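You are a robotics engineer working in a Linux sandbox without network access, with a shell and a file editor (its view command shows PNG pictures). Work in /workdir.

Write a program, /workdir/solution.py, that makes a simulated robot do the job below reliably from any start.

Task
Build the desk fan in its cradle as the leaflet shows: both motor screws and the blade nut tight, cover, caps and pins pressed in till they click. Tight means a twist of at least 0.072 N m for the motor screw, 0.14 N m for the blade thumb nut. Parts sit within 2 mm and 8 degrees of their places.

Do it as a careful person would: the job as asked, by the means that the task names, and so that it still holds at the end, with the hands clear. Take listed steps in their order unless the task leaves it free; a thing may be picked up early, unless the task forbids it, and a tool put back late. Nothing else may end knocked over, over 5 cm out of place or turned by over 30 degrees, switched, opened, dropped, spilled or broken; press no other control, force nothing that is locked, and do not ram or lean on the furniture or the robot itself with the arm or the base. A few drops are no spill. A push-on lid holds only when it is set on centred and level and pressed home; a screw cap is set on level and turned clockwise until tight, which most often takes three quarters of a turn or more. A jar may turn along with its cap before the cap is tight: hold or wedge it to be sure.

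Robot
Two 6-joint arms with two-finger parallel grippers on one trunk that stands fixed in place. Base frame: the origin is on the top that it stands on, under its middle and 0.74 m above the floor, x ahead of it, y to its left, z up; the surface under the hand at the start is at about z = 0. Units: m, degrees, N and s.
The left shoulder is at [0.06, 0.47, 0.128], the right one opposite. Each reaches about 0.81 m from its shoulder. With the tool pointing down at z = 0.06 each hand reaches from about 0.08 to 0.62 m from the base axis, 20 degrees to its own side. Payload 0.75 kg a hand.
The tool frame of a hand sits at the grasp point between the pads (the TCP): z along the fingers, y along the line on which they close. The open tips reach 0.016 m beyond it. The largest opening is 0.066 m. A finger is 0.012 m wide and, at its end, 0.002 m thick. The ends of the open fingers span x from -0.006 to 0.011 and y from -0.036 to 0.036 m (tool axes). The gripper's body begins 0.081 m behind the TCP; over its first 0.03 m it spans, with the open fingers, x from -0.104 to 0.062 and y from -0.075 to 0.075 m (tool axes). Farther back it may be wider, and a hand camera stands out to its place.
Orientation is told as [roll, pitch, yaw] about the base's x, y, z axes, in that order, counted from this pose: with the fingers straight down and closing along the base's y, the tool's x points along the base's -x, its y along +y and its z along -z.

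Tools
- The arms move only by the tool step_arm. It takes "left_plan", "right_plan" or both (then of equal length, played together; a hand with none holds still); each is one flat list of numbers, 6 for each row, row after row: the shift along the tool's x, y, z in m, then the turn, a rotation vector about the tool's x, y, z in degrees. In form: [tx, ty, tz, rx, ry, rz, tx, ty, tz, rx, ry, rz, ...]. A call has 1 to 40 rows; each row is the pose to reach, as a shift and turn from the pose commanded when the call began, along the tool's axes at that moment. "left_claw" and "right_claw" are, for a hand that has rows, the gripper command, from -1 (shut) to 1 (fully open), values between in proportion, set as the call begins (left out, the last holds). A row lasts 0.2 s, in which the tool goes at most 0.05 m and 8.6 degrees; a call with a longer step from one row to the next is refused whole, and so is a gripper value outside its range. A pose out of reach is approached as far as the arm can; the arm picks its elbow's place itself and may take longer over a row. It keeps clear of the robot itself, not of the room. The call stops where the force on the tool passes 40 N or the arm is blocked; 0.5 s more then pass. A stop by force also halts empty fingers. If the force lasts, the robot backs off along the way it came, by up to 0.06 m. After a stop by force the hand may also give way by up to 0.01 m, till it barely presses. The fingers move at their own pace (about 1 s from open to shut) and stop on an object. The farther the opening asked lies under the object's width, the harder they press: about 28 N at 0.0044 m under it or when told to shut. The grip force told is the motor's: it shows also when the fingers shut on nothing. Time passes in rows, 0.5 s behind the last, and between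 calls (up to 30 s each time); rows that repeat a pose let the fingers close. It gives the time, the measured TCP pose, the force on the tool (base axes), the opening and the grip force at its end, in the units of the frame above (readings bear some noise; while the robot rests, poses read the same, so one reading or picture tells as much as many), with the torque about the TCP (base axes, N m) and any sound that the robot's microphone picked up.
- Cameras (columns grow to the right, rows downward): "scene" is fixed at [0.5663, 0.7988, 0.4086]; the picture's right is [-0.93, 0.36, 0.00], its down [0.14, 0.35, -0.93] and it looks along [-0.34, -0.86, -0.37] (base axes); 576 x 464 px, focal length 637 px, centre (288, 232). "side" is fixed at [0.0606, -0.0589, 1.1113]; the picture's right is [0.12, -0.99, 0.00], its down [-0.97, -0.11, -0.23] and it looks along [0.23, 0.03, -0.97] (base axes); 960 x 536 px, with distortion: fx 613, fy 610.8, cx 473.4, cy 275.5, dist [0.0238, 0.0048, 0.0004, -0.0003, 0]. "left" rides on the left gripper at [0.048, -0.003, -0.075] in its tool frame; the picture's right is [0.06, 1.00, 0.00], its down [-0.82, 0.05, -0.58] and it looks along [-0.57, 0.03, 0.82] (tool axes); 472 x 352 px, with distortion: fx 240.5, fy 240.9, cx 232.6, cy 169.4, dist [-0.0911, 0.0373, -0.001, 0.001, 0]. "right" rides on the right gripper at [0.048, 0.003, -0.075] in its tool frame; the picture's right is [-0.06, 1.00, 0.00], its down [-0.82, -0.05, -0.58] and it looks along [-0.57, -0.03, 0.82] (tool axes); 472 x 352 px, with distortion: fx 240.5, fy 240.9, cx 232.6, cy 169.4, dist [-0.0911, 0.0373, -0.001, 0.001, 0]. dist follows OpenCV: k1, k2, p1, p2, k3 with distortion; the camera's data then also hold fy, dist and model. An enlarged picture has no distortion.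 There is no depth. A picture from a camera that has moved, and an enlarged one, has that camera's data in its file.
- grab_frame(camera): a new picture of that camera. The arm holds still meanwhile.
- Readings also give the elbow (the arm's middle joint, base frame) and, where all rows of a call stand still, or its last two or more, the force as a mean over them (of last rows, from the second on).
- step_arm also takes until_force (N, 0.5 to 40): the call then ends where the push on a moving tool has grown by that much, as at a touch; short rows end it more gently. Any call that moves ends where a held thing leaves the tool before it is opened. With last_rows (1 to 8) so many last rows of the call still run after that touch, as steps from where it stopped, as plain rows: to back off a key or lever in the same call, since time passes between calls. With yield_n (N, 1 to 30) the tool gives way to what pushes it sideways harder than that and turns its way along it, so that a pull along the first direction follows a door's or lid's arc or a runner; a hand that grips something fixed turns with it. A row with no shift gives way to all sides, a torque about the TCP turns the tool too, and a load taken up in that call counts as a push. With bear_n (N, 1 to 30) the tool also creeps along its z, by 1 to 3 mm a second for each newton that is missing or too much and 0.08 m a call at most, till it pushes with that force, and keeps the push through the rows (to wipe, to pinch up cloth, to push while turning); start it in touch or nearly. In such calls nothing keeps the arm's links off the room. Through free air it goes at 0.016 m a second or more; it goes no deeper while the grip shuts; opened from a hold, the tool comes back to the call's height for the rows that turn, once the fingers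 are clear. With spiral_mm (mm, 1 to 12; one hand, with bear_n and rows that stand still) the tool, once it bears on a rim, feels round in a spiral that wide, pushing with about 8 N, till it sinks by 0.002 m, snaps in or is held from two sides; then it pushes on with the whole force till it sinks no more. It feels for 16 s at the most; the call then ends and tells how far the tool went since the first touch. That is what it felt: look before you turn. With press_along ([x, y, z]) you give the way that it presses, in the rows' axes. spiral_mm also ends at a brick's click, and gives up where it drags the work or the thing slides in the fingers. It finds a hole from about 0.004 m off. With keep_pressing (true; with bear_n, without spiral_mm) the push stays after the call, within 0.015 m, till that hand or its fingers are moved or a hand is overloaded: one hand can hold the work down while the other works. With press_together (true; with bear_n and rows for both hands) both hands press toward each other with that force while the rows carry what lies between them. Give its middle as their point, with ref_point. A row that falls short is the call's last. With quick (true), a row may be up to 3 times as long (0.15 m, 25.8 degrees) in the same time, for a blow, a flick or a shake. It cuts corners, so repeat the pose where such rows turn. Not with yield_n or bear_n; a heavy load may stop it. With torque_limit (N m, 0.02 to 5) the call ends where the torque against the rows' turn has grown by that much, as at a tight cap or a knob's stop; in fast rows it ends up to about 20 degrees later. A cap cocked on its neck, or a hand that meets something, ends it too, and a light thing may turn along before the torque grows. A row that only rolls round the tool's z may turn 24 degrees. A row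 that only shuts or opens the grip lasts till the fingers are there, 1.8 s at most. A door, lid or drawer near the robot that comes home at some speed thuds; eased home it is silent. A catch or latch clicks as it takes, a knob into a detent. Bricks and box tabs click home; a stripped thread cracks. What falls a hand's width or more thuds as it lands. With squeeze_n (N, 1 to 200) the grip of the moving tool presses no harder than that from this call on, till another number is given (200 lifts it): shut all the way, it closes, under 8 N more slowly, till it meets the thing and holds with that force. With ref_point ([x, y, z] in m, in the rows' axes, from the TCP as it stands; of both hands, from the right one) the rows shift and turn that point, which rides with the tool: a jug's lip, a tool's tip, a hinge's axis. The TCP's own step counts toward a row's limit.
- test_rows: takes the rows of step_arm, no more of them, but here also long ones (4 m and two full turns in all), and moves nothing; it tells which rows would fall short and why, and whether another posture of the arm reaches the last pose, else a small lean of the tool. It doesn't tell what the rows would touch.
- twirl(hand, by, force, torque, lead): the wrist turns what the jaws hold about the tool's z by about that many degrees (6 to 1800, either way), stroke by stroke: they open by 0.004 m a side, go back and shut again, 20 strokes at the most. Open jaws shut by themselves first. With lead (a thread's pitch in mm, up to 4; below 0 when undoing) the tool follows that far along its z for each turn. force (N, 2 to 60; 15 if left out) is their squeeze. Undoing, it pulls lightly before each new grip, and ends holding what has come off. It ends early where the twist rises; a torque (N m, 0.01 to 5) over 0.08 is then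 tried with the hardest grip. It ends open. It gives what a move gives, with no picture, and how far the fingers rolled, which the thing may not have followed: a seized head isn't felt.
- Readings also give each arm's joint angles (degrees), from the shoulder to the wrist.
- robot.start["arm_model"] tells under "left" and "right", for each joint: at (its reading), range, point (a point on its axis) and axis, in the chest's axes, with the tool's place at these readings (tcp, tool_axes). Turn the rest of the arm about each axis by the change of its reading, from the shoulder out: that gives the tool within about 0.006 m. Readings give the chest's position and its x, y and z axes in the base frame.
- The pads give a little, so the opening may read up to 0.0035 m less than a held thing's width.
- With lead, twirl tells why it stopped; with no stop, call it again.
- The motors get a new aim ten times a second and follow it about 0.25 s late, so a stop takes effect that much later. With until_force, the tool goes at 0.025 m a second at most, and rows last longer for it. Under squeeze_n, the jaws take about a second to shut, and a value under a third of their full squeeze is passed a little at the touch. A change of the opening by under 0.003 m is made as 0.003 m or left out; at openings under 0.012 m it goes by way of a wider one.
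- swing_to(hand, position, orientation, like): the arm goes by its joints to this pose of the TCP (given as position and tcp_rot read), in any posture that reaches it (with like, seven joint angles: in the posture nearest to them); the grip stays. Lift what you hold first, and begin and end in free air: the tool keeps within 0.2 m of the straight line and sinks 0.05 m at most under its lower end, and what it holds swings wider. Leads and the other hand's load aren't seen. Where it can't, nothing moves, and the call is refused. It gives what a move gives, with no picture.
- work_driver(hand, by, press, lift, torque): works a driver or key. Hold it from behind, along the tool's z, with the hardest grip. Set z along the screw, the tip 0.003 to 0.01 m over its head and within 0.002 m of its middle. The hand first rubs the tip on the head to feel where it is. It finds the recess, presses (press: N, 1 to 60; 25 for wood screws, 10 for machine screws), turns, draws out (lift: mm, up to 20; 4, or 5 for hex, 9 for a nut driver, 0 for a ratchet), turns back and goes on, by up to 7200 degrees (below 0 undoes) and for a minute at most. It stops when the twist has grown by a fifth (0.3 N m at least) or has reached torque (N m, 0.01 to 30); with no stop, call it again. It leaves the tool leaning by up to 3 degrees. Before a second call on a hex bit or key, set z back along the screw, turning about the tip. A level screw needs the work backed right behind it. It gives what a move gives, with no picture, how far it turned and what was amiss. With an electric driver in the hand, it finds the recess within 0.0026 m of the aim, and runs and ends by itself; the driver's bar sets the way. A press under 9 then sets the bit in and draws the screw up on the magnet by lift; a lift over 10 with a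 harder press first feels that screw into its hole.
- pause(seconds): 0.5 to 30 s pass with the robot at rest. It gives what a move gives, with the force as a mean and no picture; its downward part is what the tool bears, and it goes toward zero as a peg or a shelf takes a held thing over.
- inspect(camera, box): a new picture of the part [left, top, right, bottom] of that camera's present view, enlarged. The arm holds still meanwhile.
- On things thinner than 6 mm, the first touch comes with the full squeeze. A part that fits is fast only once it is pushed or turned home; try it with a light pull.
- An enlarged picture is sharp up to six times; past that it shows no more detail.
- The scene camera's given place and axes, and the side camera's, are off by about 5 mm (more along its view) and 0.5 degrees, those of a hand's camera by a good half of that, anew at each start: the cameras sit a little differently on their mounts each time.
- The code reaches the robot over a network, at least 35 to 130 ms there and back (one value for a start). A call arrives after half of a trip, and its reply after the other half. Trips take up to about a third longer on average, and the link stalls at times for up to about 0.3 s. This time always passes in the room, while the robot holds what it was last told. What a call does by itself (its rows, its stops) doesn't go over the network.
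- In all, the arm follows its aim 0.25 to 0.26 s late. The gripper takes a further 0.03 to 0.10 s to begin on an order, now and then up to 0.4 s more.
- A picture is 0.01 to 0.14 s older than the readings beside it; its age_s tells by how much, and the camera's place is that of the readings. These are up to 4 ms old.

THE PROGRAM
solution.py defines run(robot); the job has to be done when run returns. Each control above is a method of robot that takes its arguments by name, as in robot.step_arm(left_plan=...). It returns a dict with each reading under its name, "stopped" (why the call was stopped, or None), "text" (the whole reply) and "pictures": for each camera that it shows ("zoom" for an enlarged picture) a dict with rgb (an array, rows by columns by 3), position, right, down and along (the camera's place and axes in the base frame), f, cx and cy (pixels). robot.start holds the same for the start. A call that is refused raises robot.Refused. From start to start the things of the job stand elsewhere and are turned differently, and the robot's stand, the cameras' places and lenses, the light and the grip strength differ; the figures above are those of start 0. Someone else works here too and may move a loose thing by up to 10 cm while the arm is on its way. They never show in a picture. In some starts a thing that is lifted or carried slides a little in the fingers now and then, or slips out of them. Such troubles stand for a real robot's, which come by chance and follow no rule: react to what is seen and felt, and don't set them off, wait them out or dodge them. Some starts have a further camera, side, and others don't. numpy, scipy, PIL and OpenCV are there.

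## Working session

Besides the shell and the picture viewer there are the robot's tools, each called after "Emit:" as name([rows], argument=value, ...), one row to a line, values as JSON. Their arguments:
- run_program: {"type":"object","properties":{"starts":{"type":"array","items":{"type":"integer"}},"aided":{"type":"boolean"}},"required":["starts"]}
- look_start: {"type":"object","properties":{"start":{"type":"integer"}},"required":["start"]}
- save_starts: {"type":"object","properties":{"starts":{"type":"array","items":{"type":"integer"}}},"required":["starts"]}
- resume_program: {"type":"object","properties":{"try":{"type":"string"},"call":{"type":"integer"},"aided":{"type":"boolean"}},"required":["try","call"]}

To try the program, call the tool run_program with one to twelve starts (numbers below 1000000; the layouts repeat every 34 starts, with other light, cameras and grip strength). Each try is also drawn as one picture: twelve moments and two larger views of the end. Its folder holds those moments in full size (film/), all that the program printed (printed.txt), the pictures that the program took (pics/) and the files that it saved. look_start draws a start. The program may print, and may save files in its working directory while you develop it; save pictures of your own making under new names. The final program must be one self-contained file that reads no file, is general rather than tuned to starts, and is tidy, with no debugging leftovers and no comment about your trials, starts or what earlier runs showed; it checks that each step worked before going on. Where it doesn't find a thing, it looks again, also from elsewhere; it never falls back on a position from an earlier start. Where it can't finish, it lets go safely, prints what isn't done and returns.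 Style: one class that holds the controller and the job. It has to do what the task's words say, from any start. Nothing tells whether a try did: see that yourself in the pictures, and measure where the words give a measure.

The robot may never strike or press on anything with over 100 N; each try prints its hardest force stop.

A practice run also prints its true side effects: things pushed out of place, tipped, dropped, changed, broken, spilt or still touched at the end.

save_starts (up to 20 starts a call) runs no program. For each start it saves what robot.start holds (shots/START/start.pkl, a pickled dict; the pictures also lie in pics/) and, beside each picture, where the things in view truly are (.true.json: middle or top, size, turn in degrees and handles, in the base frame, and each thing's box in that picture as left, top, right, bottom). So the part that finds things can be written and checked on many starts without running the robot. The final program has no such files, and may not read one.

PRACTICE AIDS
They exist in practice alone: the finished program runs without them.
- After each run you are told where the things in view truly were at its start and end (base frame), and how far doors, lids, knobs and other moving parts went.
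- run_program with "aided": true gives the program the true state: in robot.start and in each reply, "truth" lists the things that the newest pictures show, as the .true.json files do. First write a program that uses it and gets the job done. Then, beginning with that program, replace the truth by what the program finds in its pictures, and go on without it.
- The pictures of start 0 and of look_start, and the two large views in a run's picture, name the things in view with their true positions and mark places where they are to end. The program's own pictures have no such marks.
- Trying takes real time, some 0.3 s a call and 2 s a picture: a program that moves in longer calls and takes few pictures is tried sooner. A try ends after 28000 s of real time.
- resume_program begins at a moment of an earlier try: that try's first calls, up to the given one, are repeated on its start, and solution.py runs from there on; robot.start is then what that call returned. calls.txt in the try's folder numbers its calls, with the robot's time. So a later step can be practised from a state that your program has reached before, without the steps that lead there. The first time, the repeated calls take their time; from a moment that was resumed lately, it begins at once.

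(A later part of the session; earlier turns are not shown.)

```bash
cd /workdir; cat src/40_look.py src/42_survey.py src/44_detect.py
```

```text
    # --------------------------------------------------------------- looking

    def picture(self, arm, points=None, margin=6.0, most=5.0):
        """An undistorted picture from a hand's camera, enlarged to the points with a margin (mm)."""
        size, lens = arm.size, arm.lens
        low, high = np.zeros(2), size
        if points is not None:
            seen = apply(inverse(self.tool(arm) @ arm.mount), points)
            depth = np.maximum(seen[:, 2:], 0.02)
            rays = np.clip(np.vstack([(seen[:, :2] + way * margin * MM) / depth for way in (1, -1)]), -1.2, 1.2)
            square = (rays ** 2).sum(1, keepdims=True)
            pixels = rays * (1 + lens["dist"][0] * square + lens["dist"][1] * square ** 2) * lens["f"]
            pixels = np.clip(pixels + (lens["cx"], lens["cy"]), 0, size)
            span = size * np.clip((np.ptp(pixels, axis=0) / size).max(), 1 / most, 1)
            low = np.clip((pixels.min(0) + pixels.max(0) - span) / 2, 0, size - span)
            high = low + span
        return self.snap(arm, low, high)

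    def snap(self, arm, low, high):
        shot = self.robot.inspect(camera=arm.name, box=np.r_[low, high].tolist())["pictures"]["zoom"]
        read = self.told_angles(arm, self.told_camera(shot) @ inverse(arm.told_mount))
        tool, mate = chain(arm.base, read + arm.zeros)[6], self.other(arm)
        image = shot["rgb"].astype(np.float32)
        return SimpleNamespace(image=cv2.GaussianBlur(image, (0, 0), 0.7), f=shot["f"], read=read, tool=tool,
                               centre=np.array([shot["cx"], shot["cy"]]) - 0.5, view=inverse(tool @ arm.mount),
                               hands=[(tool, arm.width), (self.tool(mate), mate.width)])

    def eye_pose(self, arm, target, distance, roll=0.0, slant=(0.0, 0.0), up=0.25):
        """The tool pose from which the camera sees the target, above the fingers, from that far.

        slant: the line of sight's lean (degrees) outward from the shoulder and to the left of that.
        roll: the camera's turn about that line; at 0 the fingers are on the shoulder's side.
        """
        out = np.degrees(np.arctan2(*(np.array(target) - arm.base[:3, 3])[1::-1]))
        sight = shift(*target) @ turn(z=out) @ turn(slant[1], -slant[0]) @ turn(z=roll - 90) @ turn(x=180)
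        return sight @ shift(z=-distance) @ turn(x=-np.degrees(np.arctan(up))) @ inverse(arm.mount)

    # ----------------------------------------------------------- calibration

    def match_readings(self):
        """Learns how the told places of the cameras go with the told tool poses."""
        steps = {arm.name: [] for arm in self.arms}
        for _ in range(4):
            self.note(self.robot.pause(seconds=1.5))
            for arm in self.arms:
                shot = self.robot.inspect(camera=arm.name, box=[0, 0, *arm.size.tolist()])["pictures"]["zoom"]
                steps[arm.name].append(step_of(inverse(self.told_pose(arm.name) @ arm.told_mount) @ self.told_camera(shot)))
        for arm in self.arms:
            arm.told_mount = arm.told_mount @ motion(np.mean(steps[arm.name][1:], 0))

    def recalibrate(self, arm):
        """Fits the arm's errors to all its sights of the cradle."""
        reads = np.array([sight.read for sight in arm.sights])

        def misses(errors):
            base, zeros, mount = self.geometry(arm, errors)
            cameras = chain(base, reads + zeros)[:, 6] @ mount
            return np.array([sight.scale @ step_of(camera @ sight.cradle) for sight, camera in zip(arm.sights, cameras)])

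        for number in range(6):
            miss = misses(arm.errors)
            trust = 1 / np.sqrt(1 + (miss ** 2).sum(1, keepdims=True) / (15 if number > 2 else np.inf))
            slopes = np.array([((misses(arm.errors + step) - miss) * trust).ravel() for step in np.eye(18) * 1e-6]).T / 1e-6
            rows = np.r_[slopes, np.diag(1 / DOUBT)]
            arm.errors = arm.errors - np.linalg.lstsq(rows, np.r_[(miss * trust).ravel(), arm.errors / DOUBT], rcond=None)[0]
        arm.base, arm.zeros, arm.mount = self.geometry(arm, arm.errors)
        self.note_stands()
        return (misses(arm.errors) ** 2).sum(1)

    def sight_cradle(self, arm):
        """Finds the cradle in a new picture and adds that to the arm's sights."""
        count = len(arm.sights)
        picture = self.picture(arm) if count < 2 else self.picture(arm, CRADLE.points, 25 if count < 4 else 8)
        tries = [(12, 2, (0,))] * (count > 3) + [(40, 3, (-4, 0, 4))] * (count > 0) + [(110, 4.5, range(-8, 9, 4))]
        for radius, grain, yaws in tries:
            fits = []
            for guess in self.search(CRADLE, picture, shift(), radius, yaws, grain):
                for lean in [(0, 0)] + [(4, 0), (-4, 0), (0, 4), (0, -4)] * (radius > 20):
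                    rough = self.fit(CRADLE, [picture], guess @ turn(*lean), (20, 20, 20, 5, 5, 5), 3 * grain)
                    fits.append(self.fit(CRADLE, [picture], rough.pose, (20, 20, 20, 5, 5, 5), 3))
            best = max(fits, key=lambda fit: fit.count, default=None)
            if best and best.share > 0.62 and best.count > 200:
                noise = 2 * np.linalg.inv(best.grip) + np.diag(np.array([0.25, 0.25, 0.25, 0.06, 0.06, 0.06]) * UNITS) ** 2
                arm.sights.append(SimpleNamespace(read=picture.read, cradle=picture.view @ best.pose,
                                                  scale=np.linalg.inv(np.linalg.cholesky(noise))))
                return self.recalibrate(arm)

    def calibrate(self, arm):
        """Looks at the cradle from many sides to learn where the arm and its camera truly are."""
        views = [(0.36, 0, (10, 0)), (0.34, 60, (15, 0)), (0.34, -60, (15, 0)), (0.3, 0, (-5, 15)), (0.3, 180, (15, 0)),
                 (0.27, 110, (30, -15)), (0.27, -110, (30, 15)), (0.3, 0, (30, -20)), (0.25, 90, (0, 10)),
                 (0.25, -90, (0, -10)), (0.24, 150, (-5, -12)), (0.24, -150, (35, 12)), (0.26, 30, (20, 25)),
                 (0.26, -30, (-5, -22)), (0.3, 75, (35, 0)), (0.3, -75, (5, 20)), (0.33, 20, (0, 0))]
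        for distance, roll, slant in views:
            for _ in range(40):
                goal = posture(arm.base, self.eye_pose(arm, (0.015, 0, 0), distance, roll, slant, 0.3))
                if goal is not None and self.room(arm, goal) > 0.03 and chain(arm.base, goal)[6, 2, 3] > 0.11:
                    self.travel(arm, goal, rest=2)
                    misses = self.sight_cradle(arm)
                    if misses is not None and (misses < 25).sum() >= 12:
                        return
                    break
                distance, roll = distance + self.random.normal(0.002, 0.01), roll + self.random.normal(0, 8)
                slant = slant + self.random.normal((1, 0), 3)
        if len(arm.sights) < 6:
            raise Trouble("the cradle wasn't found")


    # ---------------------------------------------------------------- survey

    def go_and_see(self, arm, target, distance, floor, slant=(0, 0), scatter=14):
        """Takes the arm to a free posture in which its camera sees the target; tells whether there was one.

        floor: the least height of the tool. scatter: how far (degrees) the slant may stray.
        """
        self.park(self.other(arm))
        best = (np.inf, None)
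        for attempt in range(260):
            if attempt > 90 and best[1] is not None:
                break
            away = self.random.normal(0, scatter * (0.4 + attempt / 130), 2)
            far = distance * self.random.uniform(0.92, 1.08 + attempt / 1000)
            pose = self.eye_pose(arm, target, far, self.random.uniform(-180, 180), away + slant)
            goal = posture(arm.base, pose)
            if goal is None or pose[2, 3] < floor or goal[2] < 30 * DEG:
                continue
            cost = norm(away) / 10 + np.abs(goal - self.angles(arm)).max() * 0.5
            if cost < best[0] and self.room(arm, goal, width=OPEN).min() > 0.022:
                sight = np.linspace(target, (pose @ arm.mount)[:3, 3], 12)[4:]
                if self.gaps(sight).min() > 0.012:
                    best = (cost, goal)
        if best[1] is not None:
            self.travel(arm, best[1], rest=3)
            if arm.width < 0.05:
                self.set_claw(arm, OPEN)
        return best[1] is not None

    def nearer(self, point):
        """Both arms, the one nearer to the point first."""
        return sorted(self.arms, key=lambda arm: norm(arm.base[:2, 3] - point[:2]))

    def panorama(self, arm):
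        """Four enlarged pictures of what lies beyond the fingers, joined into one."""
        tiles = [self.snap(arm, arm.size * corner, arm.size * np.add(corner, 0.35))
                 for corner in itertools.product((0.18, 0.47), (0.02, 0.31))]
        whole, size = SimpleNamespace(**vars(tiles[-1])), np.array(tiles[0].image.shape[1::-1])
        rays = np.array([(np.array([(0, 0), size]) - tile.centre) / tile.f for tile in tiles])
        low, high = np.sort(rays[:, 0], 0)[1], np.sort(rays[:, 1], 0)[-2]
        whole.centre, total = -low * whole.f, 0
        fade = np.outer(*(np.minimum(np.arange(n), np.arange(n)[::-1]) + 0.01 for n in size[::-1])).astype(np.float32)
        for tile in tiles:
            scale = whole.f / tile.f
            layers = np.dstack([tile.image * fade[..., None], fade])
            total = total + cv2.warpAffine(layers, np.c_[np.eye(2) * scale, whole.centre - tile.centre * scale],
                                           ((high - low) * whole.f).astype(int))
        whole.image = total[..., :3] / np.maximum(total[..., 3:], 1e-6)
        return whole

    def note_leaflet(self, pictures):
        """Narrows the room kept for the leaflet to where it stands."""
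        guesses = [guess for picture in pictures for guess in self.search(LEAFLET, picture, shift(0.195), 60, range(-12, 13), 4, 2)]
        fits = [self.fit(LEAFLET, pictures, guess, (30, 30, 1, 0.3, 0.3, 5), 8) for guess in guesses]
        best = max(fits, key=lambda fit: fit.count, default=None)
        if best and best.share > 0.7 and best.count > 60:
            self.blocks["leaflet"] = np.array([(*apply(best.pose, (0.1 + 0.006 * i, 0, 0))[:2] / MM, heading(best.pose),
                                                102 - 6 * i, 213, 0, 26 + 20.8 * i) for i in range(13)])

    def sweep(self, spots):
        """Overlapping pictures of the bench round the spots."""
        pictures = []
        for arm in self.arms:
            for x, y in spots:
                if (y > 0) == (arm is self.left) and self.go_and_see(arm, (x, y, 0), 0.29, 0.12):
                    pictures.append(self.panorama(arm))
        return pictures

    # ------------------------------------------------------------- detecting

    @staticmethod
    def grain_of(image):
        """For each pixel how surely a sharp edge runs there, times the cosine and sine of twice its angle."""
        across, down = (cv2.Sobel(image, cv2.CV_32F, *order) / 4 for order in ((1, 0), (0, 1)))
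        energy = (across ** 2 + down ** 2).mean(2) + 1e-6
        ridge = np.maximum(np.sqrt(energy) - cv2.GaussianBlur(np.sqrt(energy), (0, 0), 1.5), 0) ** 2
        sure = ridge / (ridge + 0.8 * np.median(energy) + 0.1 + 0.01 * energy) / energy
        return np.dstack([(across ** 2 - down ** 2).mean(2) * sure, 2 * (across * down).mean(2) * sure])

    def chart(self, pictures, z, cell):
        """The pictures' edges as seen from straight above on a level, each place from its best picture."""
        origin = np.array([AREA[0][0], AREA[1][0], z]) * MM
        size = (np.ptp(AREA, axis=1) / cell).astype(int)
        chart, best = np.zeros((*size[::-1], 2), np.float32), np.zeros(size[::-1], np.float32)
        for picture in pictures:
            height, width = picture.image.shape[:2]
            pixels = np.dstack(np.meshgrid(np.linspace(0, width, 48), np.linspace(0, height, 36))).reshape(-1, 2)
            camera = inverse(picture.view)
            rays = np.c_[(pixels - picture.centre) / picture.f, np.ones(len(pixels))] @ camera[:3, :3].T
            points = camera[:3, 3] + rays * ((origin[2] - camera[2, 3]) / np.minimum(rays[:, 2], -0.3))[:, None]
            free = np.pad(~self.behind_fingers(picture, points).reshape(36, 48)[1:-1, 1:-1], 1).astype(np.uint8)
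            inward = np.clip(cv2.distanceTransform(free, cv2.DIST_L2, 3) - 1, 0, 9)
            worth = (inward * unit(rays)[:, 2].reshape(36, 48) ** 4).astype(np.float32)
            cells = (points - origin)[:, :2] / (cell * MM)
            low, high = np.clip([cells.min(0), cells.max(0)], 0, size).astype(int)
            if (high - low).min() > 20:
                warp = cv2.findHomography(cells[free.ravel() > 0] - low, pixels[free.ravel() > 0])[0]
                fine = max(int(round(cell * MM * picture.f / camera[2, 3] * 0.7)), 1)
                finer = np.array([[1, 0, (1 - fine) / 2], [0, 1, (1 - fine) / 2], [0, 0, fine]])
                level = cv2.warpPerspective(picture.image, warp @ finer, (high - low) * fine, flags=cv2.INTER_LINEAR | cv2.WARP_INVERSE_MAP,
                                            borderMode=cv2.BORDER_REPLICATE)
                edges = cv2.resize(self.grain_of(level), high - low, interpolation=cv2.INTER_AREA) * fine
                worth = cv2.warpPerspective(cv2.resize(worth, (width, height)), warp, high - low, flags=cv2.INTER_LINEAR | cv2.WARP_INVERSE_MAP)
                box = np.s_[low[1]:high[1], low[0]:high[0]]
                better = worth > best[box]
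                chart[box][better], best[box][better] = edges[better], worth[better]
        return chart, origin

    def spot(self, part, rest, pictures, count, floor=0):
        """The poses on a floor of that height (mm) at which the part's edges match the pictures best.

        rest: its pose at the bench's origin.
        """
        fold = 1 if 30 < tilt(rest) < 150 else part.fold
        above = SimpleNamespace(view=inverse(shift(z=2) @ DOWN), f=2000, centre=np.array([500, 500]), hands=[],
                                image=np.empty((1000, 1000, 0)))
        points, tangents, _ = self.edges(part.model, rest, above)
        points, tangents = apply(rest, points) / MM, tangents @ rest[:3, :3].T
        near = np.abs(points[:, 2] - part.level) < 6.5
        points, angles = points[near, :2], np.arctan2(tangents[near, 1], tangents[near, 0])
        reach = norm(points).max()
        cell = 0.8 if reach < 22 else 1.5
        chart, origin = self.chart(pictures, floor + part.level, cell)
        half = int(reach / cell) + 2
        yaws = np.linspace(0, 360 / fold, int(2 * np.pi * reach / fold / (2.4 * cell)), endpoint=False) if fold else [0]
        best, turns = np.full(chart.shape[:2], -np.inf, np.float32), np.zeros(chart.shape[:2])
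        chart = cv2.copyMakeBorder(cv2.GaussianBlur(chart, (0, 0), 1.0), half, half, half, half, cv2.BORDER_CONSTANT)
        for yaw in yaws:
            at = np.round(points @ turn(z=yaw)[:2, :2].T / cell).astype(int) + half
            twice = 2 * (angles + yaw * DEG)
            template = np.zeros((2 * half + 1, 2 * half + 1, 2), np.float32)
            np.add.at(template, (at[:, 1], at[:, 0]), -np.c_[np.cos(twice), np.sin(twice)])
            score = cv2.matchTemplate(chart, template, cv2.TM_CCORR) / len(points)
            turns[score > best], best = yaw, np.maximum(best, score)
        return [spot @ rest for spot in self.peaks(best, turns, origin, cell, count, floor)]

    def spot_lying(self, part, pictures, count, floor):
        """The poses at which a part may lie flat: where both its ends and both sides of its head and its shank show."""
        cell, rest, pad = 0.8, lie(part, *part.lies[0]), 40
        chart, origin = self.chart(pictures, floor + part.level, cell)
        chart, middle = np.pad(chart, ((pad, pad), (pad, pad), (0, 0))), part.model.middle[2]
        sides = [np.linspace((a[2] - middle, side * r), (b[2] - middle, side * r), int(norm(b - a) / (1.6 * MM)) + 3)[1:-1]
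                 for a, b, r, _, _ in part.model.tubes[:2] for side in (1, -1)]
        ends = []
        for z, inward in ((part.model.points[:, 2].min(), MM), (part.model.points[:, 2].max(), -MM)):
            r = 0.7 * norm(part.model.points[part.model.points[:, 2] == z, :2]).max()
            ends.append(np.linspace((z + inward - middle, -r), (z + inward - middle, r), 4))
        height, width = np.subtract(chart.shape[:2], 2 * pad)
        best, turns = np.zeros((height, width), np.float32), np.zeros((height, width))
        for yaw in range(0, 360, 10):
            across, score = chart @ np.float32([np.cos(2 * yaw * DEG), np.sin(2 * yaw * DEG)]), 1
            along, across = (cv2.GaussianBlur(np.clip(way * across, 0, 0.3), (0, 0), 0.9) for way in (-1, 1))
            for edges, strokes in ((along, sides), (cv2.dilate(across, np.ones((5, 5), np.uint8)), ends)):
                for stroke in strokes:
                    cells = np.round(stroke @ turn(z=yaw)[:2, :2].T / (cell * MM)).astype(int) + pad
                    score = score * (sum(edges[y:y + height, x:x + width] for x, y in cells) / len(cells) + 0.005)
            turns[score > best], best = yaw, np.maximum(best, score)
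        return [spot @ rest for spot in self.peaks(best ** (1 / 6), turns, origin, cell, count, floor)]

    def peaks(self, score, turns, origin, cell, count, floor):
        """The places and turns of the highest scores on a chart, leaving out those inside tall things or in the air."""
        rows, columns = np.nonzero((score >= cv2.dilate(score, np.ones((15, 15), np.uint8))) & (score > 0.01))
        spots = np.c_[origin[:2] + np.c_[columns, rows] * cell * MM, np.full(len(rows), floor * MM)]
        free = (self.gaps(spots + (0, 0, 12.5 * MM)) > 0) & ((self.gaps(spots) < 9 * MM) | (floor == 0))
        order = np.argsort(-score[rows, columns] * free)[:min(count, free.sum())]
        return [lying(*spots[i, :2], turns[rows[i], columns[i]], floor * MM) for i in order]

    def views_of(self, point, pictures, least=8 * MM):
        """The pictures that show the point with that much room round it, the best first."""
        rooms = []
        for picture in pictures:
            pixel, depth = self.project(picture, point)
            room = np.r_[pixel, picture.image.shape[1::-1] - pixel].min() * depth / picture.f
            if room > least and depth > 0.05:
                rooms.append((room - 0.1 * self.behind_fingers(picture, point + RING).mean(), picture))
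        return [picture for _, picture in sorted(rooms, key=lambda item: -item[0])]

    def detect(self, part, pictures, least=0.42):
        """The pose of the part on the bench that the pictures bear out best, or None."""
        best, others = (least, None), np.vstack([self.blocks[thing.name] for thing in self.things if thing.name in self.blocks])
        poses = [pose for pose in self.spot(part, shift(), pictures, 30) if self.gaps(pose[:3, 3], blocks=others) > 0]
        for rank, pose in enumerate(poses):
            views = self.views_of(apply(pose, part.model.middle), pictures, 0.02 - part.radius)[:4]
            for guess in [pose, pose @ turn(z=180)][:1 + (part.fold == 1)] if views else ():
                fits = []
                for picture in views:
                    fits.append(self.fit(part.model, [picture], guess, self.slack(part, 8, 1, 0.3, 8), 4))
                    if fits[0].share < 0.3:
                        break
                merit = sum(fit.count for fit in fits) / (sum(fit.shown for fit in fits) + 12) - 0.08 * (rank > 0)
                if merit > best[0]:
                    best = (merit, max(fits, key=lambda fit: fit.count).pose)
        return best[1]

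    def floors(self, spots, radius):
        """The heights (mm) of what may bear a part that near to the spots, the widest first."""
        side = np.arange(-radius, radius, radius / 9)
        grid = np.array([(x + a, y + b, 0) for x, y in spots for a in side for b in side if np.hypot(a, b) < radius])
        tops = {0, *(top for blocks in self.blocks.values() for top in np.round(blocks[:, 6]) if top < 80)}
        bare = {top: (np.abs(np.minimum(self.gaps(grid + (0, 0, (top + 2) * MM)) / MM, top + 2) - 2) < 0.6).sum() for top in tops}
        floors = []
        for top in sorted(tops, key=bare.get, reverse=True):
            if bare[top] > 3 and all(abs(top - floor) > 9 for floor in floors):
                floors.append(top)
        return floors or [0]

    def suspects(self, part, pictures, floor):
        """The places on a floor where a part may be, the likeliest first."""
        if not part.lies:
            poses = self.spot(part, shift(), pictures, 1 if floor else 2, floor)
            poses = poses if floor else [self.detect(part, pictures), *poses]
            return [apply(pose, part.model.middle) for pose in poses if pose is not None]
        axis, (height, lean) = np.linspace((0, 0, 0.1), (0, 0, 1.9), 6) * part.model.middle, part.lies[-1]
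        poses = [pose for pose in self.spot_lying(part, pictures, 30, floor)
                 if self.gaps(apply(pose, axis) * (1, 1, 0) + (0, 0, (floor + 12.5) * MM)).min() > -MM]
        poses = poses[:2 if floor else len(pictures) // 2 + 5]
        if lean == 180:
            poses += self.spot(part, lie(part, height, lean), pictures, 1 if floor else len(pictures) // 4 + 2, floor)
        return [apply(pose, part.model.middle) for pose in poses]
```

```bash
cd /workdir; cat src/50_things.py src/54_plan.py
```

```text
    # ---------------------------------------------------------------- things

    def add_thing(self, part, pose):
        thing = SimpleNamespace(part=part, name=f"{part.name} {len(self.things)}", fitted=False, tight=False, stuck=False,
                                fallen=False, since=0, failed=[])
        self.things.append(thing)
        self.note_thing(thing, pose)
        return thing

    def note_thing(self, thing, pose, anchor=True):
        """Records where a thing is (None: unknown) and the room that it takes.

        anchor: whether later looks are to keep to this height.
        """
        thing.pose, part = pose, thing.part
        if pose is None:
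            self.blocks.pop(thing.name, None)
            return
        if anchor:
            thing.height = apply(pose, part.model.middle)[2]
        if tilt(pose) < 12:
            blocks = (HOLLOW if part is HOUSING and thing.fitted else part.blocks) + (0, 0, heading(pose), 0, 0, 0, pose[2, 3] / MM)
            blocks[:, :2] = apply(pose, blocks[:, :3] * (MM, MM, 0))[:, :2] / MM
        else:
            thing.pose = belly_down(pose) if part.lies and tilt(pose) < 168 else pose
            balls = part.balls[part.balls[:, 3] > MM] if part.lies else part.balls
            (x, y, z), r = apply(pose, balls[:, :3]).T / MM, balls[:, 3] / MM
            blocks = np.c_[x, y, 0 * r, r, r, r, z + r]
        self.blocks[thing.name] = blocks

    def all_of(self, part):
        return [thing for thing in self.things if thing.part is part]

    def the(self, part):
        return self.all_of(part)[0]

    @staticmethod
    def middle(thing):
        return apply(thing.pose, thing.part.model.middle)

    def screens(self, arm, thing):
        """The other things that may hide some of the thing from the arm's camera."""
        screens = [(CRADLE, shift())] * bool(thing.part.lies)
        for other in self.things:
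            if arm.load is not None and other is arm.load.thing:
                if other is not thing:
                    screens.append((other.part.model, self.tool(arm) @ arm.load.pose))
            elif other is not thing and other.name in self.blocks:
                apart = norm(other.pose[:2, 3] - thing.pose[:2, 3])
                if apart < other.part.radius + thing.part.radius + 0.03:
                    screens.append((WHIRL if other.part is ROTOR and other.fitted else other.part.model, other.pose))
        return screens

    def close_up(self, arm, part, pose, margin):
        return self.picture(arm, apply(pose, part.balls[:, :3]), margin + part.balls[:, 3].max() / MM)

    @staticmethod
    def slack(part, aside, up, lean, spin):
        return aside, aside, up, lean, lean, spin if part.fold else 0.01

    def locate(self, arm, thing, radius, askew=False):
        """Fits a thing in a new picture; it is sought that far (mm) from where it was.

        askew: whether it may also be higher or lower, or tilted.
        """
        part, screens, upright = thing.part, self.screens(arm, thing), tilt(thing.pose) < 30 or not thing.part.lies
        picture = self.close_up(arm, part, thing.pose, radius + 3)
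        guesses = [thing.pose]
        if radius > 3:
            yaws = (0,) if upright and not part.fold else range(0, 360 // part.fold, 4) if upright and radius > 10 else (-5, 0, 5)
            guesses += self.search(part.model, picture, thing.pose, radius, yaws, 1, 2, screens)
        free, reach, least = 8 if radius > 3 else 2, 2 + askew, 0.0
        if part is SCREW and upright:
            leans = [shift(z=0.016) @ turn(x, y) @ shift(z=-0.016) for x, y in ((0, 0), (10, 0), (-10, 0), (0, 10), (0, -10))]
            guesses, reach, least = [guess @ lean for guess in guesses for lean in leans], 1.2, 0.6 if askew else 0.48
        slack = self.slack(part, free, *(3, 4) if askew else (1.5, 0.4), free) if upright else (1, 8, 8, 10, 2, 0.01)
        fits = [self.fit(part.model, [picture], guess, slack, reach, screens,
                         raised(guess, thing.height - apply(guess, part.model.middle)[2])) for guess in guesses]
        best = max(fits, key=lambda fit: fit.merit)
        clear = self.proof(part.model, best.pose, picture, screens) > best.shown * (0.3 if part is SCREW else 0.45)
        if clear and best.share > 0.5 and best.exact > least and best.count > (50 if thing.fitted else 25):
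            self.note_thing(thing, best.pose, askew)
            return True
        return False

    def look_at(self, thing, askew=False):
        """Takes a camera to where the thing was; returns the arm that then sees it, or None."""
        middle = self.middle(thing)
        for arm in self.nearer(middle):
            if self.go_and_see(arm, middle, 0.14 + thing.part.radius, middle[2] + 0.05, scatter=10):
                return arm if self.locate(arm, thing, 12, askew) else None
        return None

    def check_load(self, arm):
        """Fits the held thing in a new picture; tells whether it was seen."""
        load, part = arm.load, arm.load.part
        if not self.holds(arm):
            raise Trouble(f"the {part.name} isn't held")
        picture = self.close_up(arm, part, self.tool(arm) @ load.pose, 7)
        details = [self.picture(arm, apply(picture.tool @ load.pose, [(0, 0, 0), (0, 0, 0.06)]), 10, 6)] if part is DRIVER else []
        pivot, small = picture.tool @ shift(*FINGER_ENDS), part in (SCREW, PIN)
        slack = self.slack(part, 2, 1.5, 6 if small else 3, 3)
        near = list(itertools.product((0, 1, -1)[:3 if part is SCREW else 1], (0,), (0, 6, -6), (0, 6, -6)[:3 if small else 1], (0,)))
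        far = [(*slid, 0, 0) for slid in itertools.product((0, 4, -4), (0, 4, -3), (0, 12, -12, 24, -24)) if any(slid)]
        far += itertools.product((0,), (0,), (0, 12, -12), (0,), (10, -10, 20, -20))
        fits = []
        for slides, least in ((near, 0.85 if small else 0.6), (far, 0.7 if small else 0.45)):
            for x, z, lean, roll, skew in slides:
                moved = pivot @ shift(x * MM, 0, z * MM) @ turn(roll, lean, skew) @ shift(*-FINGER_ENDS)
                fit = self.fit(part.model, [picture, *details], moved @ load.pose, slack, 1.2 if part is SCREW else 2.5,
                               prior=picture.tool @ load.taken if slides is near else None)
                fits.append((fit.merit * (1 if slides is near else 0.8), slides is far, fit))
            _, slid, best = max(fits, key=lambda item: item[0])
            if best.share > least and best.count > 20:
                load.pose = inverse(picture.tool) @ best.pose
                if slid or norm(step_of(inverse(load.taken) @ load.pose) / UNITS / slack) > 2.5:
                    load.taken = load.pose
                return True
        return False

    @staticmethod
    def holds(arm):
        return arm.load.width - min(5 * MM, arm.load.width / 2) < arm.width < arm.load.width + 3.5 * MM

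    # ------------------------------------------------------------- searching

    @staticmethod
    def attitudes(part):
        """How a loose part may lie at the origin, each with the turns on the level that make it look different."""
        if part.lies:
            return [(lie(part, height, lean), range(0, 360 if lean < 170 else 1, 8)) for height, lean in part.lies]
        leans = [shift(z=0.15 * part.radius) @ turn(y=17) @ turn(z=spin) for spin in range(0, 360 // (part.fold or 360), 60)]
        return [(shift(), range(0, 360 // (part.fold or 360), 5))] + [(lean, range(0, 360, 5 if part.fold else 45)) for lean in leans]

    def likeness(self, part, pictures, guess, screens):
        """How well all the pictures bear out the part near the guess, and its fit in each."""
        poses, slack = [guess] * len(pictures), self.slack(part, 6, 6, 14, 14)
        for reach in (3, 1):
            fits = [self.fit(part.model, [picture], pose, slack, reach, screens) for picture, pose in zip(pictures, poses)]
            poses = [fit.pose for fit in fits]
        found = sum(fit.exact * fit.shown + self.proof(part.model, fit.pose, picture, screens) for picture, fit in zip(pictures, fits))
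        apart = step_of(shift(*-part.model.middle) @ inverse(poses[0]) @ poses[-1] @ shift(*part.model.middle)) / UNITS
        balls, fixtures = part.balls[part.balls[:, 3] > MM * bool(part.lies)], [self.blocks[name] for name in ("plate", "brackets", "rack")]
        sunk = max(min((balls[:, 3] - self.gaps(apply(pose, balls[:, :3]), blocks=np.vstack(fixtures))).max() for pose in poses),
                   -self.gaps(apply(poses[0], part.model.middle)) - 3 * MM) / MM
        share = found / (2 * max(sum(fit.shown for fit in fits), 130) + 20) - max(sunk - 2, 0) / 20
        return share - max(norm(apart[3:5]) - 8, 0) / 100 - max(norm(apart[:3]) - 5, 0) / 50, fits

    def seen(self, part, pictures, rests, radius):
        """The pose of a loose part that all the pictures show that near (mm) to one of the resting places, or None."""
        screens = [(CRADLE, shift())] + [(thing.part.model, thing.pose) for thing in self.things if thing.fitted and thing.part is not ROTOR]
        best, grain, slack = (0.61, None), max(part.radius / (22 * MM), radius / 25, 1), self.slack(part, 6, 6, 14, 14)
        for picture, rest in itertools.product(pictures, rests):
            guesses = [guess for pose, yaws in self.attitudes(part)
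                       for guess in self.search(part.model, picture, shift(*rest) @ pose, radius, yaws, grain, 2)]
            fits = [self.fit(part.model, [picture], guess, slack, 2.5 * grain, screens) for guess in guesses]
            for rough in sorted(fits, key=lambda fit: -fit.merit)[:3]:
                best = max(best, self.likeness(part, pictures, rough.pose, screens), key=lambda item: item[0])
        views = [(picture, fit.pose) for picture, fit in zip(pictures, best[1] or ()) if fit.count > 30]
        if not views:
            return None
        middles = np.array([apply(pose, part.model.middle) for _, pose in views])
        rays = unit(middles - [inverse(picture.view)[:3, 3] for picture, _ in views])
        weights = np.eye(3) - 0.9 * rays[:, :, None] * rays[:, None]
        middle = np.linalg.solve(weights.sum(0), np.einsum("nij,nj->i", weights, middles))
        return self.at_rest(part, middle, blend(views[0][1], views[-1][1], 0.5))

    def at_rest(self, part, middle, attitude):
        """The pose of a part with that middle and attitude, made exact if it is nearly flat on the bench or the cradle."""
        (x, y, _), height, lean = attitude[:3, 2], middle[2] / MM, tilt(attitude)
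        plate = 8 * (self.gaps(middle * (1, 1, 0), blocks=self.blocks["plate"]) < 0)
        usual = (part.lies[0], part.lies[-1]) if part.lies else [(part.model.middle[2] / MM, 0)]
        flats = [(flat + rise, slope) for flat, slope in usual for rise in (0, plate)]
        height, lean = next((flat for flat in flats if abs(flat[0] - height) < 2.6 and abs(flat[1] - lean) < 4), (height - 0.7, lean))
        pose = lying(*middle[:2], np.degrees(np.arctan2(y, x))) @ lie(part, height, lean)
        return pose if part.lies else pose @ turn(z=heading(inverse(pose) @ attitude))

    def examine(self, part, spot, floors, radius=10):
        """Finds out from two sides how a loose part lies on one of the floors, that near (mm) to a spot; or None."""
        reach, radius = max(part.model.middle[2], part.radius) + 3 * MM, max(radius, part.radius / MM * bool(part.lies))
        rests = np.array([(*spot, floor * MM) for floor in sorted(floors)])
        points = rests + (0, 0, part.level * MM)
        for arm in self.nearer(spot):
            pictures = [self.picture(arm, points, radius + reach / MM) for slant in ((12, 22), (12, -22))
                        if self.go_and_see(arm, points[-1], 0.12 + reach + radius * MM, points[-1, 2] + 0.05, slant, 7)]
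            if pictures:
                return self.seen(part, pictures, rests, radius)
        return None

    def remember(self, arm):
        """Takes two pictures of the cradle, against which a thing that falls there will stand out."""
        self.scenes = [(arm, self.panorama(arm)) for aside in (20, -20)
                       if self.go_and_see(arm, (0.025, 0, 0.03), 0.31, 0.15, (10, aside), 4)]

    def strays(self, part, pictures, floors=(0,)):
        """Yields the poses of loose parts that the pictures lead to and that aren't known yet."""
        tried = []
        for floor in floors:
            for middle in self.suspects(part, pictures, floor):
                known = [self.middle(thing) for thing in self.all_of(part) if thing.pose is not None]
                if all(norm(middle - other) > 0.011 for other in known + tried):
                    tried.append(middle)
                    pose = self.examine(part, middle[:2], [floor])
                    if pose is not None and all(norm(apply(pose, part.model.middle) - other) > 0.006 for other in known):
                        yield pose

    def find_pins(self, pictures):
        lost = [pin for pin in self.all_of(PIN) if pin.pose is None]
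        for pin, pose in zip(lost, self.strays(PIN, pictures)):
            self.note_thing(pin, pose)

    def sightings(self, kinds, spot, radius):
        """Yields (kind, pose or None) for ever wider looks: that near (mm) to a spot, round about, all over the bench."""
        rounds = [SPOTS, [(x + 0.06, y - 0.07) for x, y in SPOTS]]
        if spot is not None:
            for kind in kinds:
                yield kind, self.examine(kind, spot, self.floors([spot], radius * MM + kind.radius / 2), radius)
            rounds = [[spot], spot + 0.08 * np.array(CORNERS)] + rounds
        for spots in rounds:
            pictures = self.sweep(spots)
            for kind in kinds if pictures else ():
                yield kind, next(self.strays(kind, pictures, self.floors(spots, 0.09)), None)

    def find(self, thing):
        """Looks for a thing where it was last, then farther and farther off."""
        last, spot = thing.pose, None if thing.pose is None else self.middle(thing)[:2]
        if last is not None and not thing.fallen and tilt(last) < 30 and (self.look_at(thing, True) or self.look_at(thing, True)):
            return
        self.note_thing(thing, None)
        kinds = (MOTOR, TIPPED_MOTOR) if thing.part in (MOTOR, TIPPED_MOTOR) else (thing.part,)
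        for kind, pose in self.sightings(kinds, spot, 35 if thing.fallen else 12):
            others = [self.middle(other) for other in self.all_of(kind) if other.pose is not None]
            if pose is not None and all(norm(apply(pose, kind.model.middle) - other) > 0.006 for other in others):
                thing.part, thing.fallen = kind, False
                return self.note_thing(thing, pose)
        self.note_thing(thing, last)
        raise Trouble(f"the {thing.part.name} wasn't found")

    # -------------------------------------------------------------- planning

    @staticmethod
    def grasps(thing, rough):
        """The ways to hold a thing, as tool poses in its frame; rough ones only serve to move it about the bench."""
        part, ways = thing.part, []
        spare = min(part.spare, 7 * MM) if rough else part.spare

        def add(ends, cost=0.0, width=part.width, spare=spare):
            ways.append(SimpleNamespace(pose=ends @ DOWN @ shift(*-FINGER_ENDS), width=width, opening=width + spare,
                                        cost=cost, rough=rough))

        if part is DRIVER:
            add(shift(*part.hold) @ turn(y=-14) @ shift(z=-0.014))
        elif part is ROTOR:
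            for gap, closing, lean in itertools.product(range(106, 466, 72), ACROSS, (0, 15, -15, 30, -30)[:5 if rough else 1]):
                add(turn(z=gap) @ shift(5 * MM, 0, part.hold[2]) @ turn(z=closing) @ turn(y=lean))
        elif part is NUT and not rough:
            for closing in part.closings:
                add(shift(*part.hold) @ turn(z=closing) @ shift(-FINGER_ENDS[0]))
        elif part is PIN or part.lies and tilt(thing.pose) > 30:
            slope, holds = tilt(thing.pose), part.holds if rough else part.holds[:1]
            if not 20 < slope < 160:
                holds = [(*hold[:3], skew, *hold[4:]) for hold in holds if not hold[3] for skew in range(0, 180, 30)]
            leans = range(-50, 51, 10) if slope < 160 else (30, -30)
            for (along, width, depth, skew, most, cost), lean, closing in itertools.product(holds, leans, ACROSS):
                lengthwise = depth < 0
                centre = shift(z=along * MM) @ turn(y=slope) @ turn(z=skew)
                ends = centre @ turn(y=lean) @ shift(0 if lengthwise else -lean / 20 * MM, 0, -depth * MM) @ turn(z=closing)
                if -lean <= most and (not lengthwise or 70 < slope < 100 and abs(lean) <= 20):
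                    add(ends, cost, width * MM)
        else:
            offsets = {COVER.name: (0, 20, -20, 40, -40, 56, -56), BATTERY.name: (0, 13, -13, 25, -25)}.get(part.name, (0,))
            offsets = offsets if rough else offsets[:3 if part is COVER else 1]
            steepest = 60 if rough and part not in (HOUSING, GUARD) else 40
            rises = (0, 4.5) if rough and part in (NUT, WHEEL, BATTERY) else (0,)
            for closing, lean, offset, rise in itertools.product(part.closings, range(-steepest, steepest + 1, 10), offsets, rises):
                ends = shift(*part.hold) @ turn(z=closing) @ shift(offset * MM, 0, (rise + 3 * abs(np.sin(lean * DEG))) * MM)
                add(ends @ turn(y=lean), abs(offset) / 8 + rise)
        return ways

    def ease(self, arm, poses, width, touching, brush=0.5):
        """How awkward it is for the arm to take the tool poses; infinite where it can't.

        brush: how deep (mm) the fingers may brush what stands beside them.
        """
        postures = []
        for pose in poses:
            postures.append(posture(arm.base, pose))
            if postures[-1] is None:
                return np.inf
        body, fingers = (gaps.min() / MM for gaps in self.clearance(arm, postures, width, None, touching, True))
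        if body < 8 or fingers < -brush:
            return np.inf
        margins = np.minimum(postures - LOWEST, HIGHEST - postures).min(0) / DEG
        return (np.maximum(1 - margins / (10, 10, 22, 20, 22, 20), 0) ** 2).sum() * 6 \
            + max(1 - body / 30, 0) ** 2 * 3 + max(1 - fingers / 5, 0) ** 2 * 8 + ((180 - tilt(poses[0])) / 17) ** 2

    @staticmethod
    def tried(thing, tool):
        """The cost of a tool pose for being like those that have failed on the thing."""
        return 12 * sum(norm((tool - failed)[:3, :3].ravel()) < 0.3 and norm((tool - failed)[:3, 3]) < 0.012 for failed in thing.failed)

    def picks(self, thing, rough=False, pose=None, ignore=()):
        """The feasible ways to take the thing up, the easiest first: (cost, arm, grasp)."""
        there = thing if pose is None else SimpleNamespace(part=thing.part, pose=pose)
        picks = []
        for arm, grasp in itertools.product(self.arms, self.grasps(there, rough)):
            tool = there.pose @ grasp.pose
            cost = grasp.cost + self.ease(arm, [tool, tool @ shift(z=-0.05), raised(tool, 0.025)], grasp.opening,
                                          [thing.name, *ignore], 1 if rough else 0.5)
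            if cost < np.inf:
                picks.append((cost + self.tried(thing, tool), arm, grasp))
        return sorted(picks, key=lambda pick: pick[0])

    def plan(self, thing, picks, seats, touching=()):
        """The best way to take the thing to one of the seats, or None."""
        best = None
        for cost, arm, grasp in picks[:80]:
            for seat in seats if best is None or cost < best.cost - 0.1 else ():
                poses = [seat @ grasp.pose, raised(seat @ grasp.pose, 0.045)]
                total = cost + self.ease(arm, poses, grasp.width + 6 * MM, [thing.name, *touching])
                if total < (best.cost if best else np.inf):
                    best = SimpleNamespace(cost=total, arm=arm, grasp=grasp, seat=seat)
        return best

    def free_spots(self, thing):
        """Places on the bare bench with room for the thing, those between the arms first."""
        grid = np.array([(x, y, 0) for x in np.arange(-0.2, 0.21, 0.015) for y in np.arange(-0.36, 0.37, 0.015)])
        room = self.gaps(grid, [thing.name]) - max(thing.part.radius, thing.part.model.middle[2] + 4 * MM)
        between = (self.left.base[:3, 3] + self.right.base[:3, 3]) / 2 * (1, 1, 0) + (0.14, 0, 0)
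        spots = []
        for spot in grid[np.argsort(norm(grid - between) + 6 * np.maximum(0.035 - room, 0) + 9 * (room < 0.012))[:(room >= 0.012).sum()]]:
            if all(norm(spot - other) > 0.055 for other in spots):
                spots.append(spot)
        return spots[:16]

    def plan_aside(self, thing, picks, seats, touching):
        """The best way to put the thing on the bare bench, so that it can go from there to one of the seats."""
        part, rest, spare = thing.part, shift(), None
        if part.lies:
            rest = lie(part, 0, -115 if tilt(thing.pose) > 160 else -part.lies[0][1])
            rest = raised(rest, -apply(rest, part.model.points)[:, 2].min())
        for spot in self.free_spots(thing):
            rests = [shift(*spot) @ turn(z=yaw) @ rest for yaw in range(0, 360, 30)]
            if part.lies and seats and tilt(rest) < 100:
                spare = spare or self.plan(thing, picks, rests)
                rests = [rest for rest in rests if self.goes_on(thing, rest, seats, touching)]
            way = self.plan(thing, picks, rests)
            if way and (part.lies or not seats or self.goes_on(thing, way.seat, seats, touching)):
                return way
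            spare = spare or way
        return spare

    @staticmethod
    def floor_of(thing):
        balls = thing.part.balls
        return min(thing.pose[2, 3], (apply(thing.pose, balls[:, :3])[:, 2] - balls[:, 3]).min())

    def pushes(self, thing, yaw):
        """The ways to set shut fingers behind a thing, to push it along the yaw."""
        own, floor = self.blocks[thing.name], self.floor_of(thing)
        aim = own[:4 if thing.part.lies else 1, :2].mean(0) * MM
        # Pushed from its tip, a pin may get up on its head.
        upsets = bool(thing.part.lies) and thing.pose[:3, 2] @ apply(turn(z=yaw), (1, 0, 0)) > 0.6
        for height in (2.5, 8):
            behind = apply(lying(*aim, yaw, floor + height * MM), np.arange(130)[:, None] * (-MM, 0, 0))
            x, y, z = behind[(self.gaps(behind, blocks=own) > 2 * MM).argmax()]
            for arm, flip, back, aside, gap in itertools.product(self.arms, (90, -90), (0, 15, -15, -30), (0, 20, -20, 40, -40), (4, 12, 24)):
                start = lying(x, y, yaw, z) @ shift(-gap * MM) @ turn(aside, -back) @ turn(z=flip) @ DOWN @ shift(*-FINGER_ENDS)
                cost = height / 3 + gap / 10 + 12 * upsets + self.ease(arm, [start, start @ shift(z=-0.04)], 0, [])
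                yield SimpleNamespace(cost=cost, arm=arm, start=start, opening=0, gap=gap * MM, pose=thing.pose)

    def pinches(self, thing):
        """The ways to pinch an oblong thing askew, which turns it some way, to drag it."""
        for arm, grasp, skew in itertools.product(self.arms, self.grasps(thing, True), (20, -20, 35, -35)):
            opening = (grasp.opening + 0.016 * np.sin(abs(skew) * DEG)) / np.cos(skew * DEG)
            if thing.part.fold in (1, 2) and opening < OPEN:
                ends = shift(*apply(thing.pose @ grasp.pose, FINGER_ENDS))
                skewed, turned = (ends @ turn(z=skew * share) @ inverse(ends) @ thing.pose for share in (1, 0.7))
                start = skewed @ grasp.pose
                cost = self.ease(arm, [start, start @ shift(z=-0.04)], opening, [thing.name], 1.5)
                yield SimpleNamespace(cost=cost, arm=arm, start=start, opening=opening, gap=0, pose=turned)

    def plan_shove(self, thing):
        """The best way to slide a thing to where it can be taken up, or None."""
        centres, radii = apply(thing.pose, thing.part.balls[:, :3]), thing.part.balls[:, 3]
        pinches, best = list(self.pinches(thing)), None
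        for yaw in range(0, 360, 30):
            along, runs = apply(turn(z=yaw), (1, 0, 0)), np.arange(0, 0.1, 0.003)
            sunk = np.array([(radii - self.gaps(centres + along * run, [thing.name])).max() for run in runs])
            under = self.middle(thing) * (1, 1, 0) + (0, 0, max(self.floor_of(thing) - 9 * MM, 0)) + along * runs[:, None]
            borne = (self.gaps(under, [thing.name]) < 0) | (under[:, 2] == 0)
            free = runs[(sunk > max(sunk[0], 0) + MM) | (borne < borne[0])].min(initial=1)
            ways = sorted([*self.pushes(thing, yaw), *pinches], key=lambda way: way.cost)[:20] if free > 0.008 else []
            for run in [run for run in (0.008, 0.015, 0.025, 0.05, 0.09) if run < free]:
                ends = [shift(*along * (run + way.gap)) @ way.start for way in ways]
                costs = [way.cost + self.tried(thing, way.start) + run / 0.03
                         + self.ease(way.arm, [end, blend(way.start, end, 0.5), end @ shift(z=-0.04)], way.opening, [thing.name], 1.5)
                         for way, end in zip(ways, ends)]
                if min(costs) < (best.cost if best else np.inf):
                    way, end = ways[np.argmin(costs)], ends[np.argmin(costs)]
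                    pose = shift(*along * run) @ way.pose
                    cost = min(costs) + min((pick[0] for pick in self.picks(thing, True, pose)), default=100)
                    if cost < (best.cost if best else np.inf):
                        best = SimpleNamespace(**{**vars(way), "cost": cost, "end": end, "pose": pose})
        return best

    def goes_on(self, thing, pose, seats, touching):
        """Whether the thing could be taken with ease from the pose to one of the seats."""
        way = self.plan(thing, self.picks(thing, pose=pose), seats, touching)
        return way is not None and way.cost < 17
```

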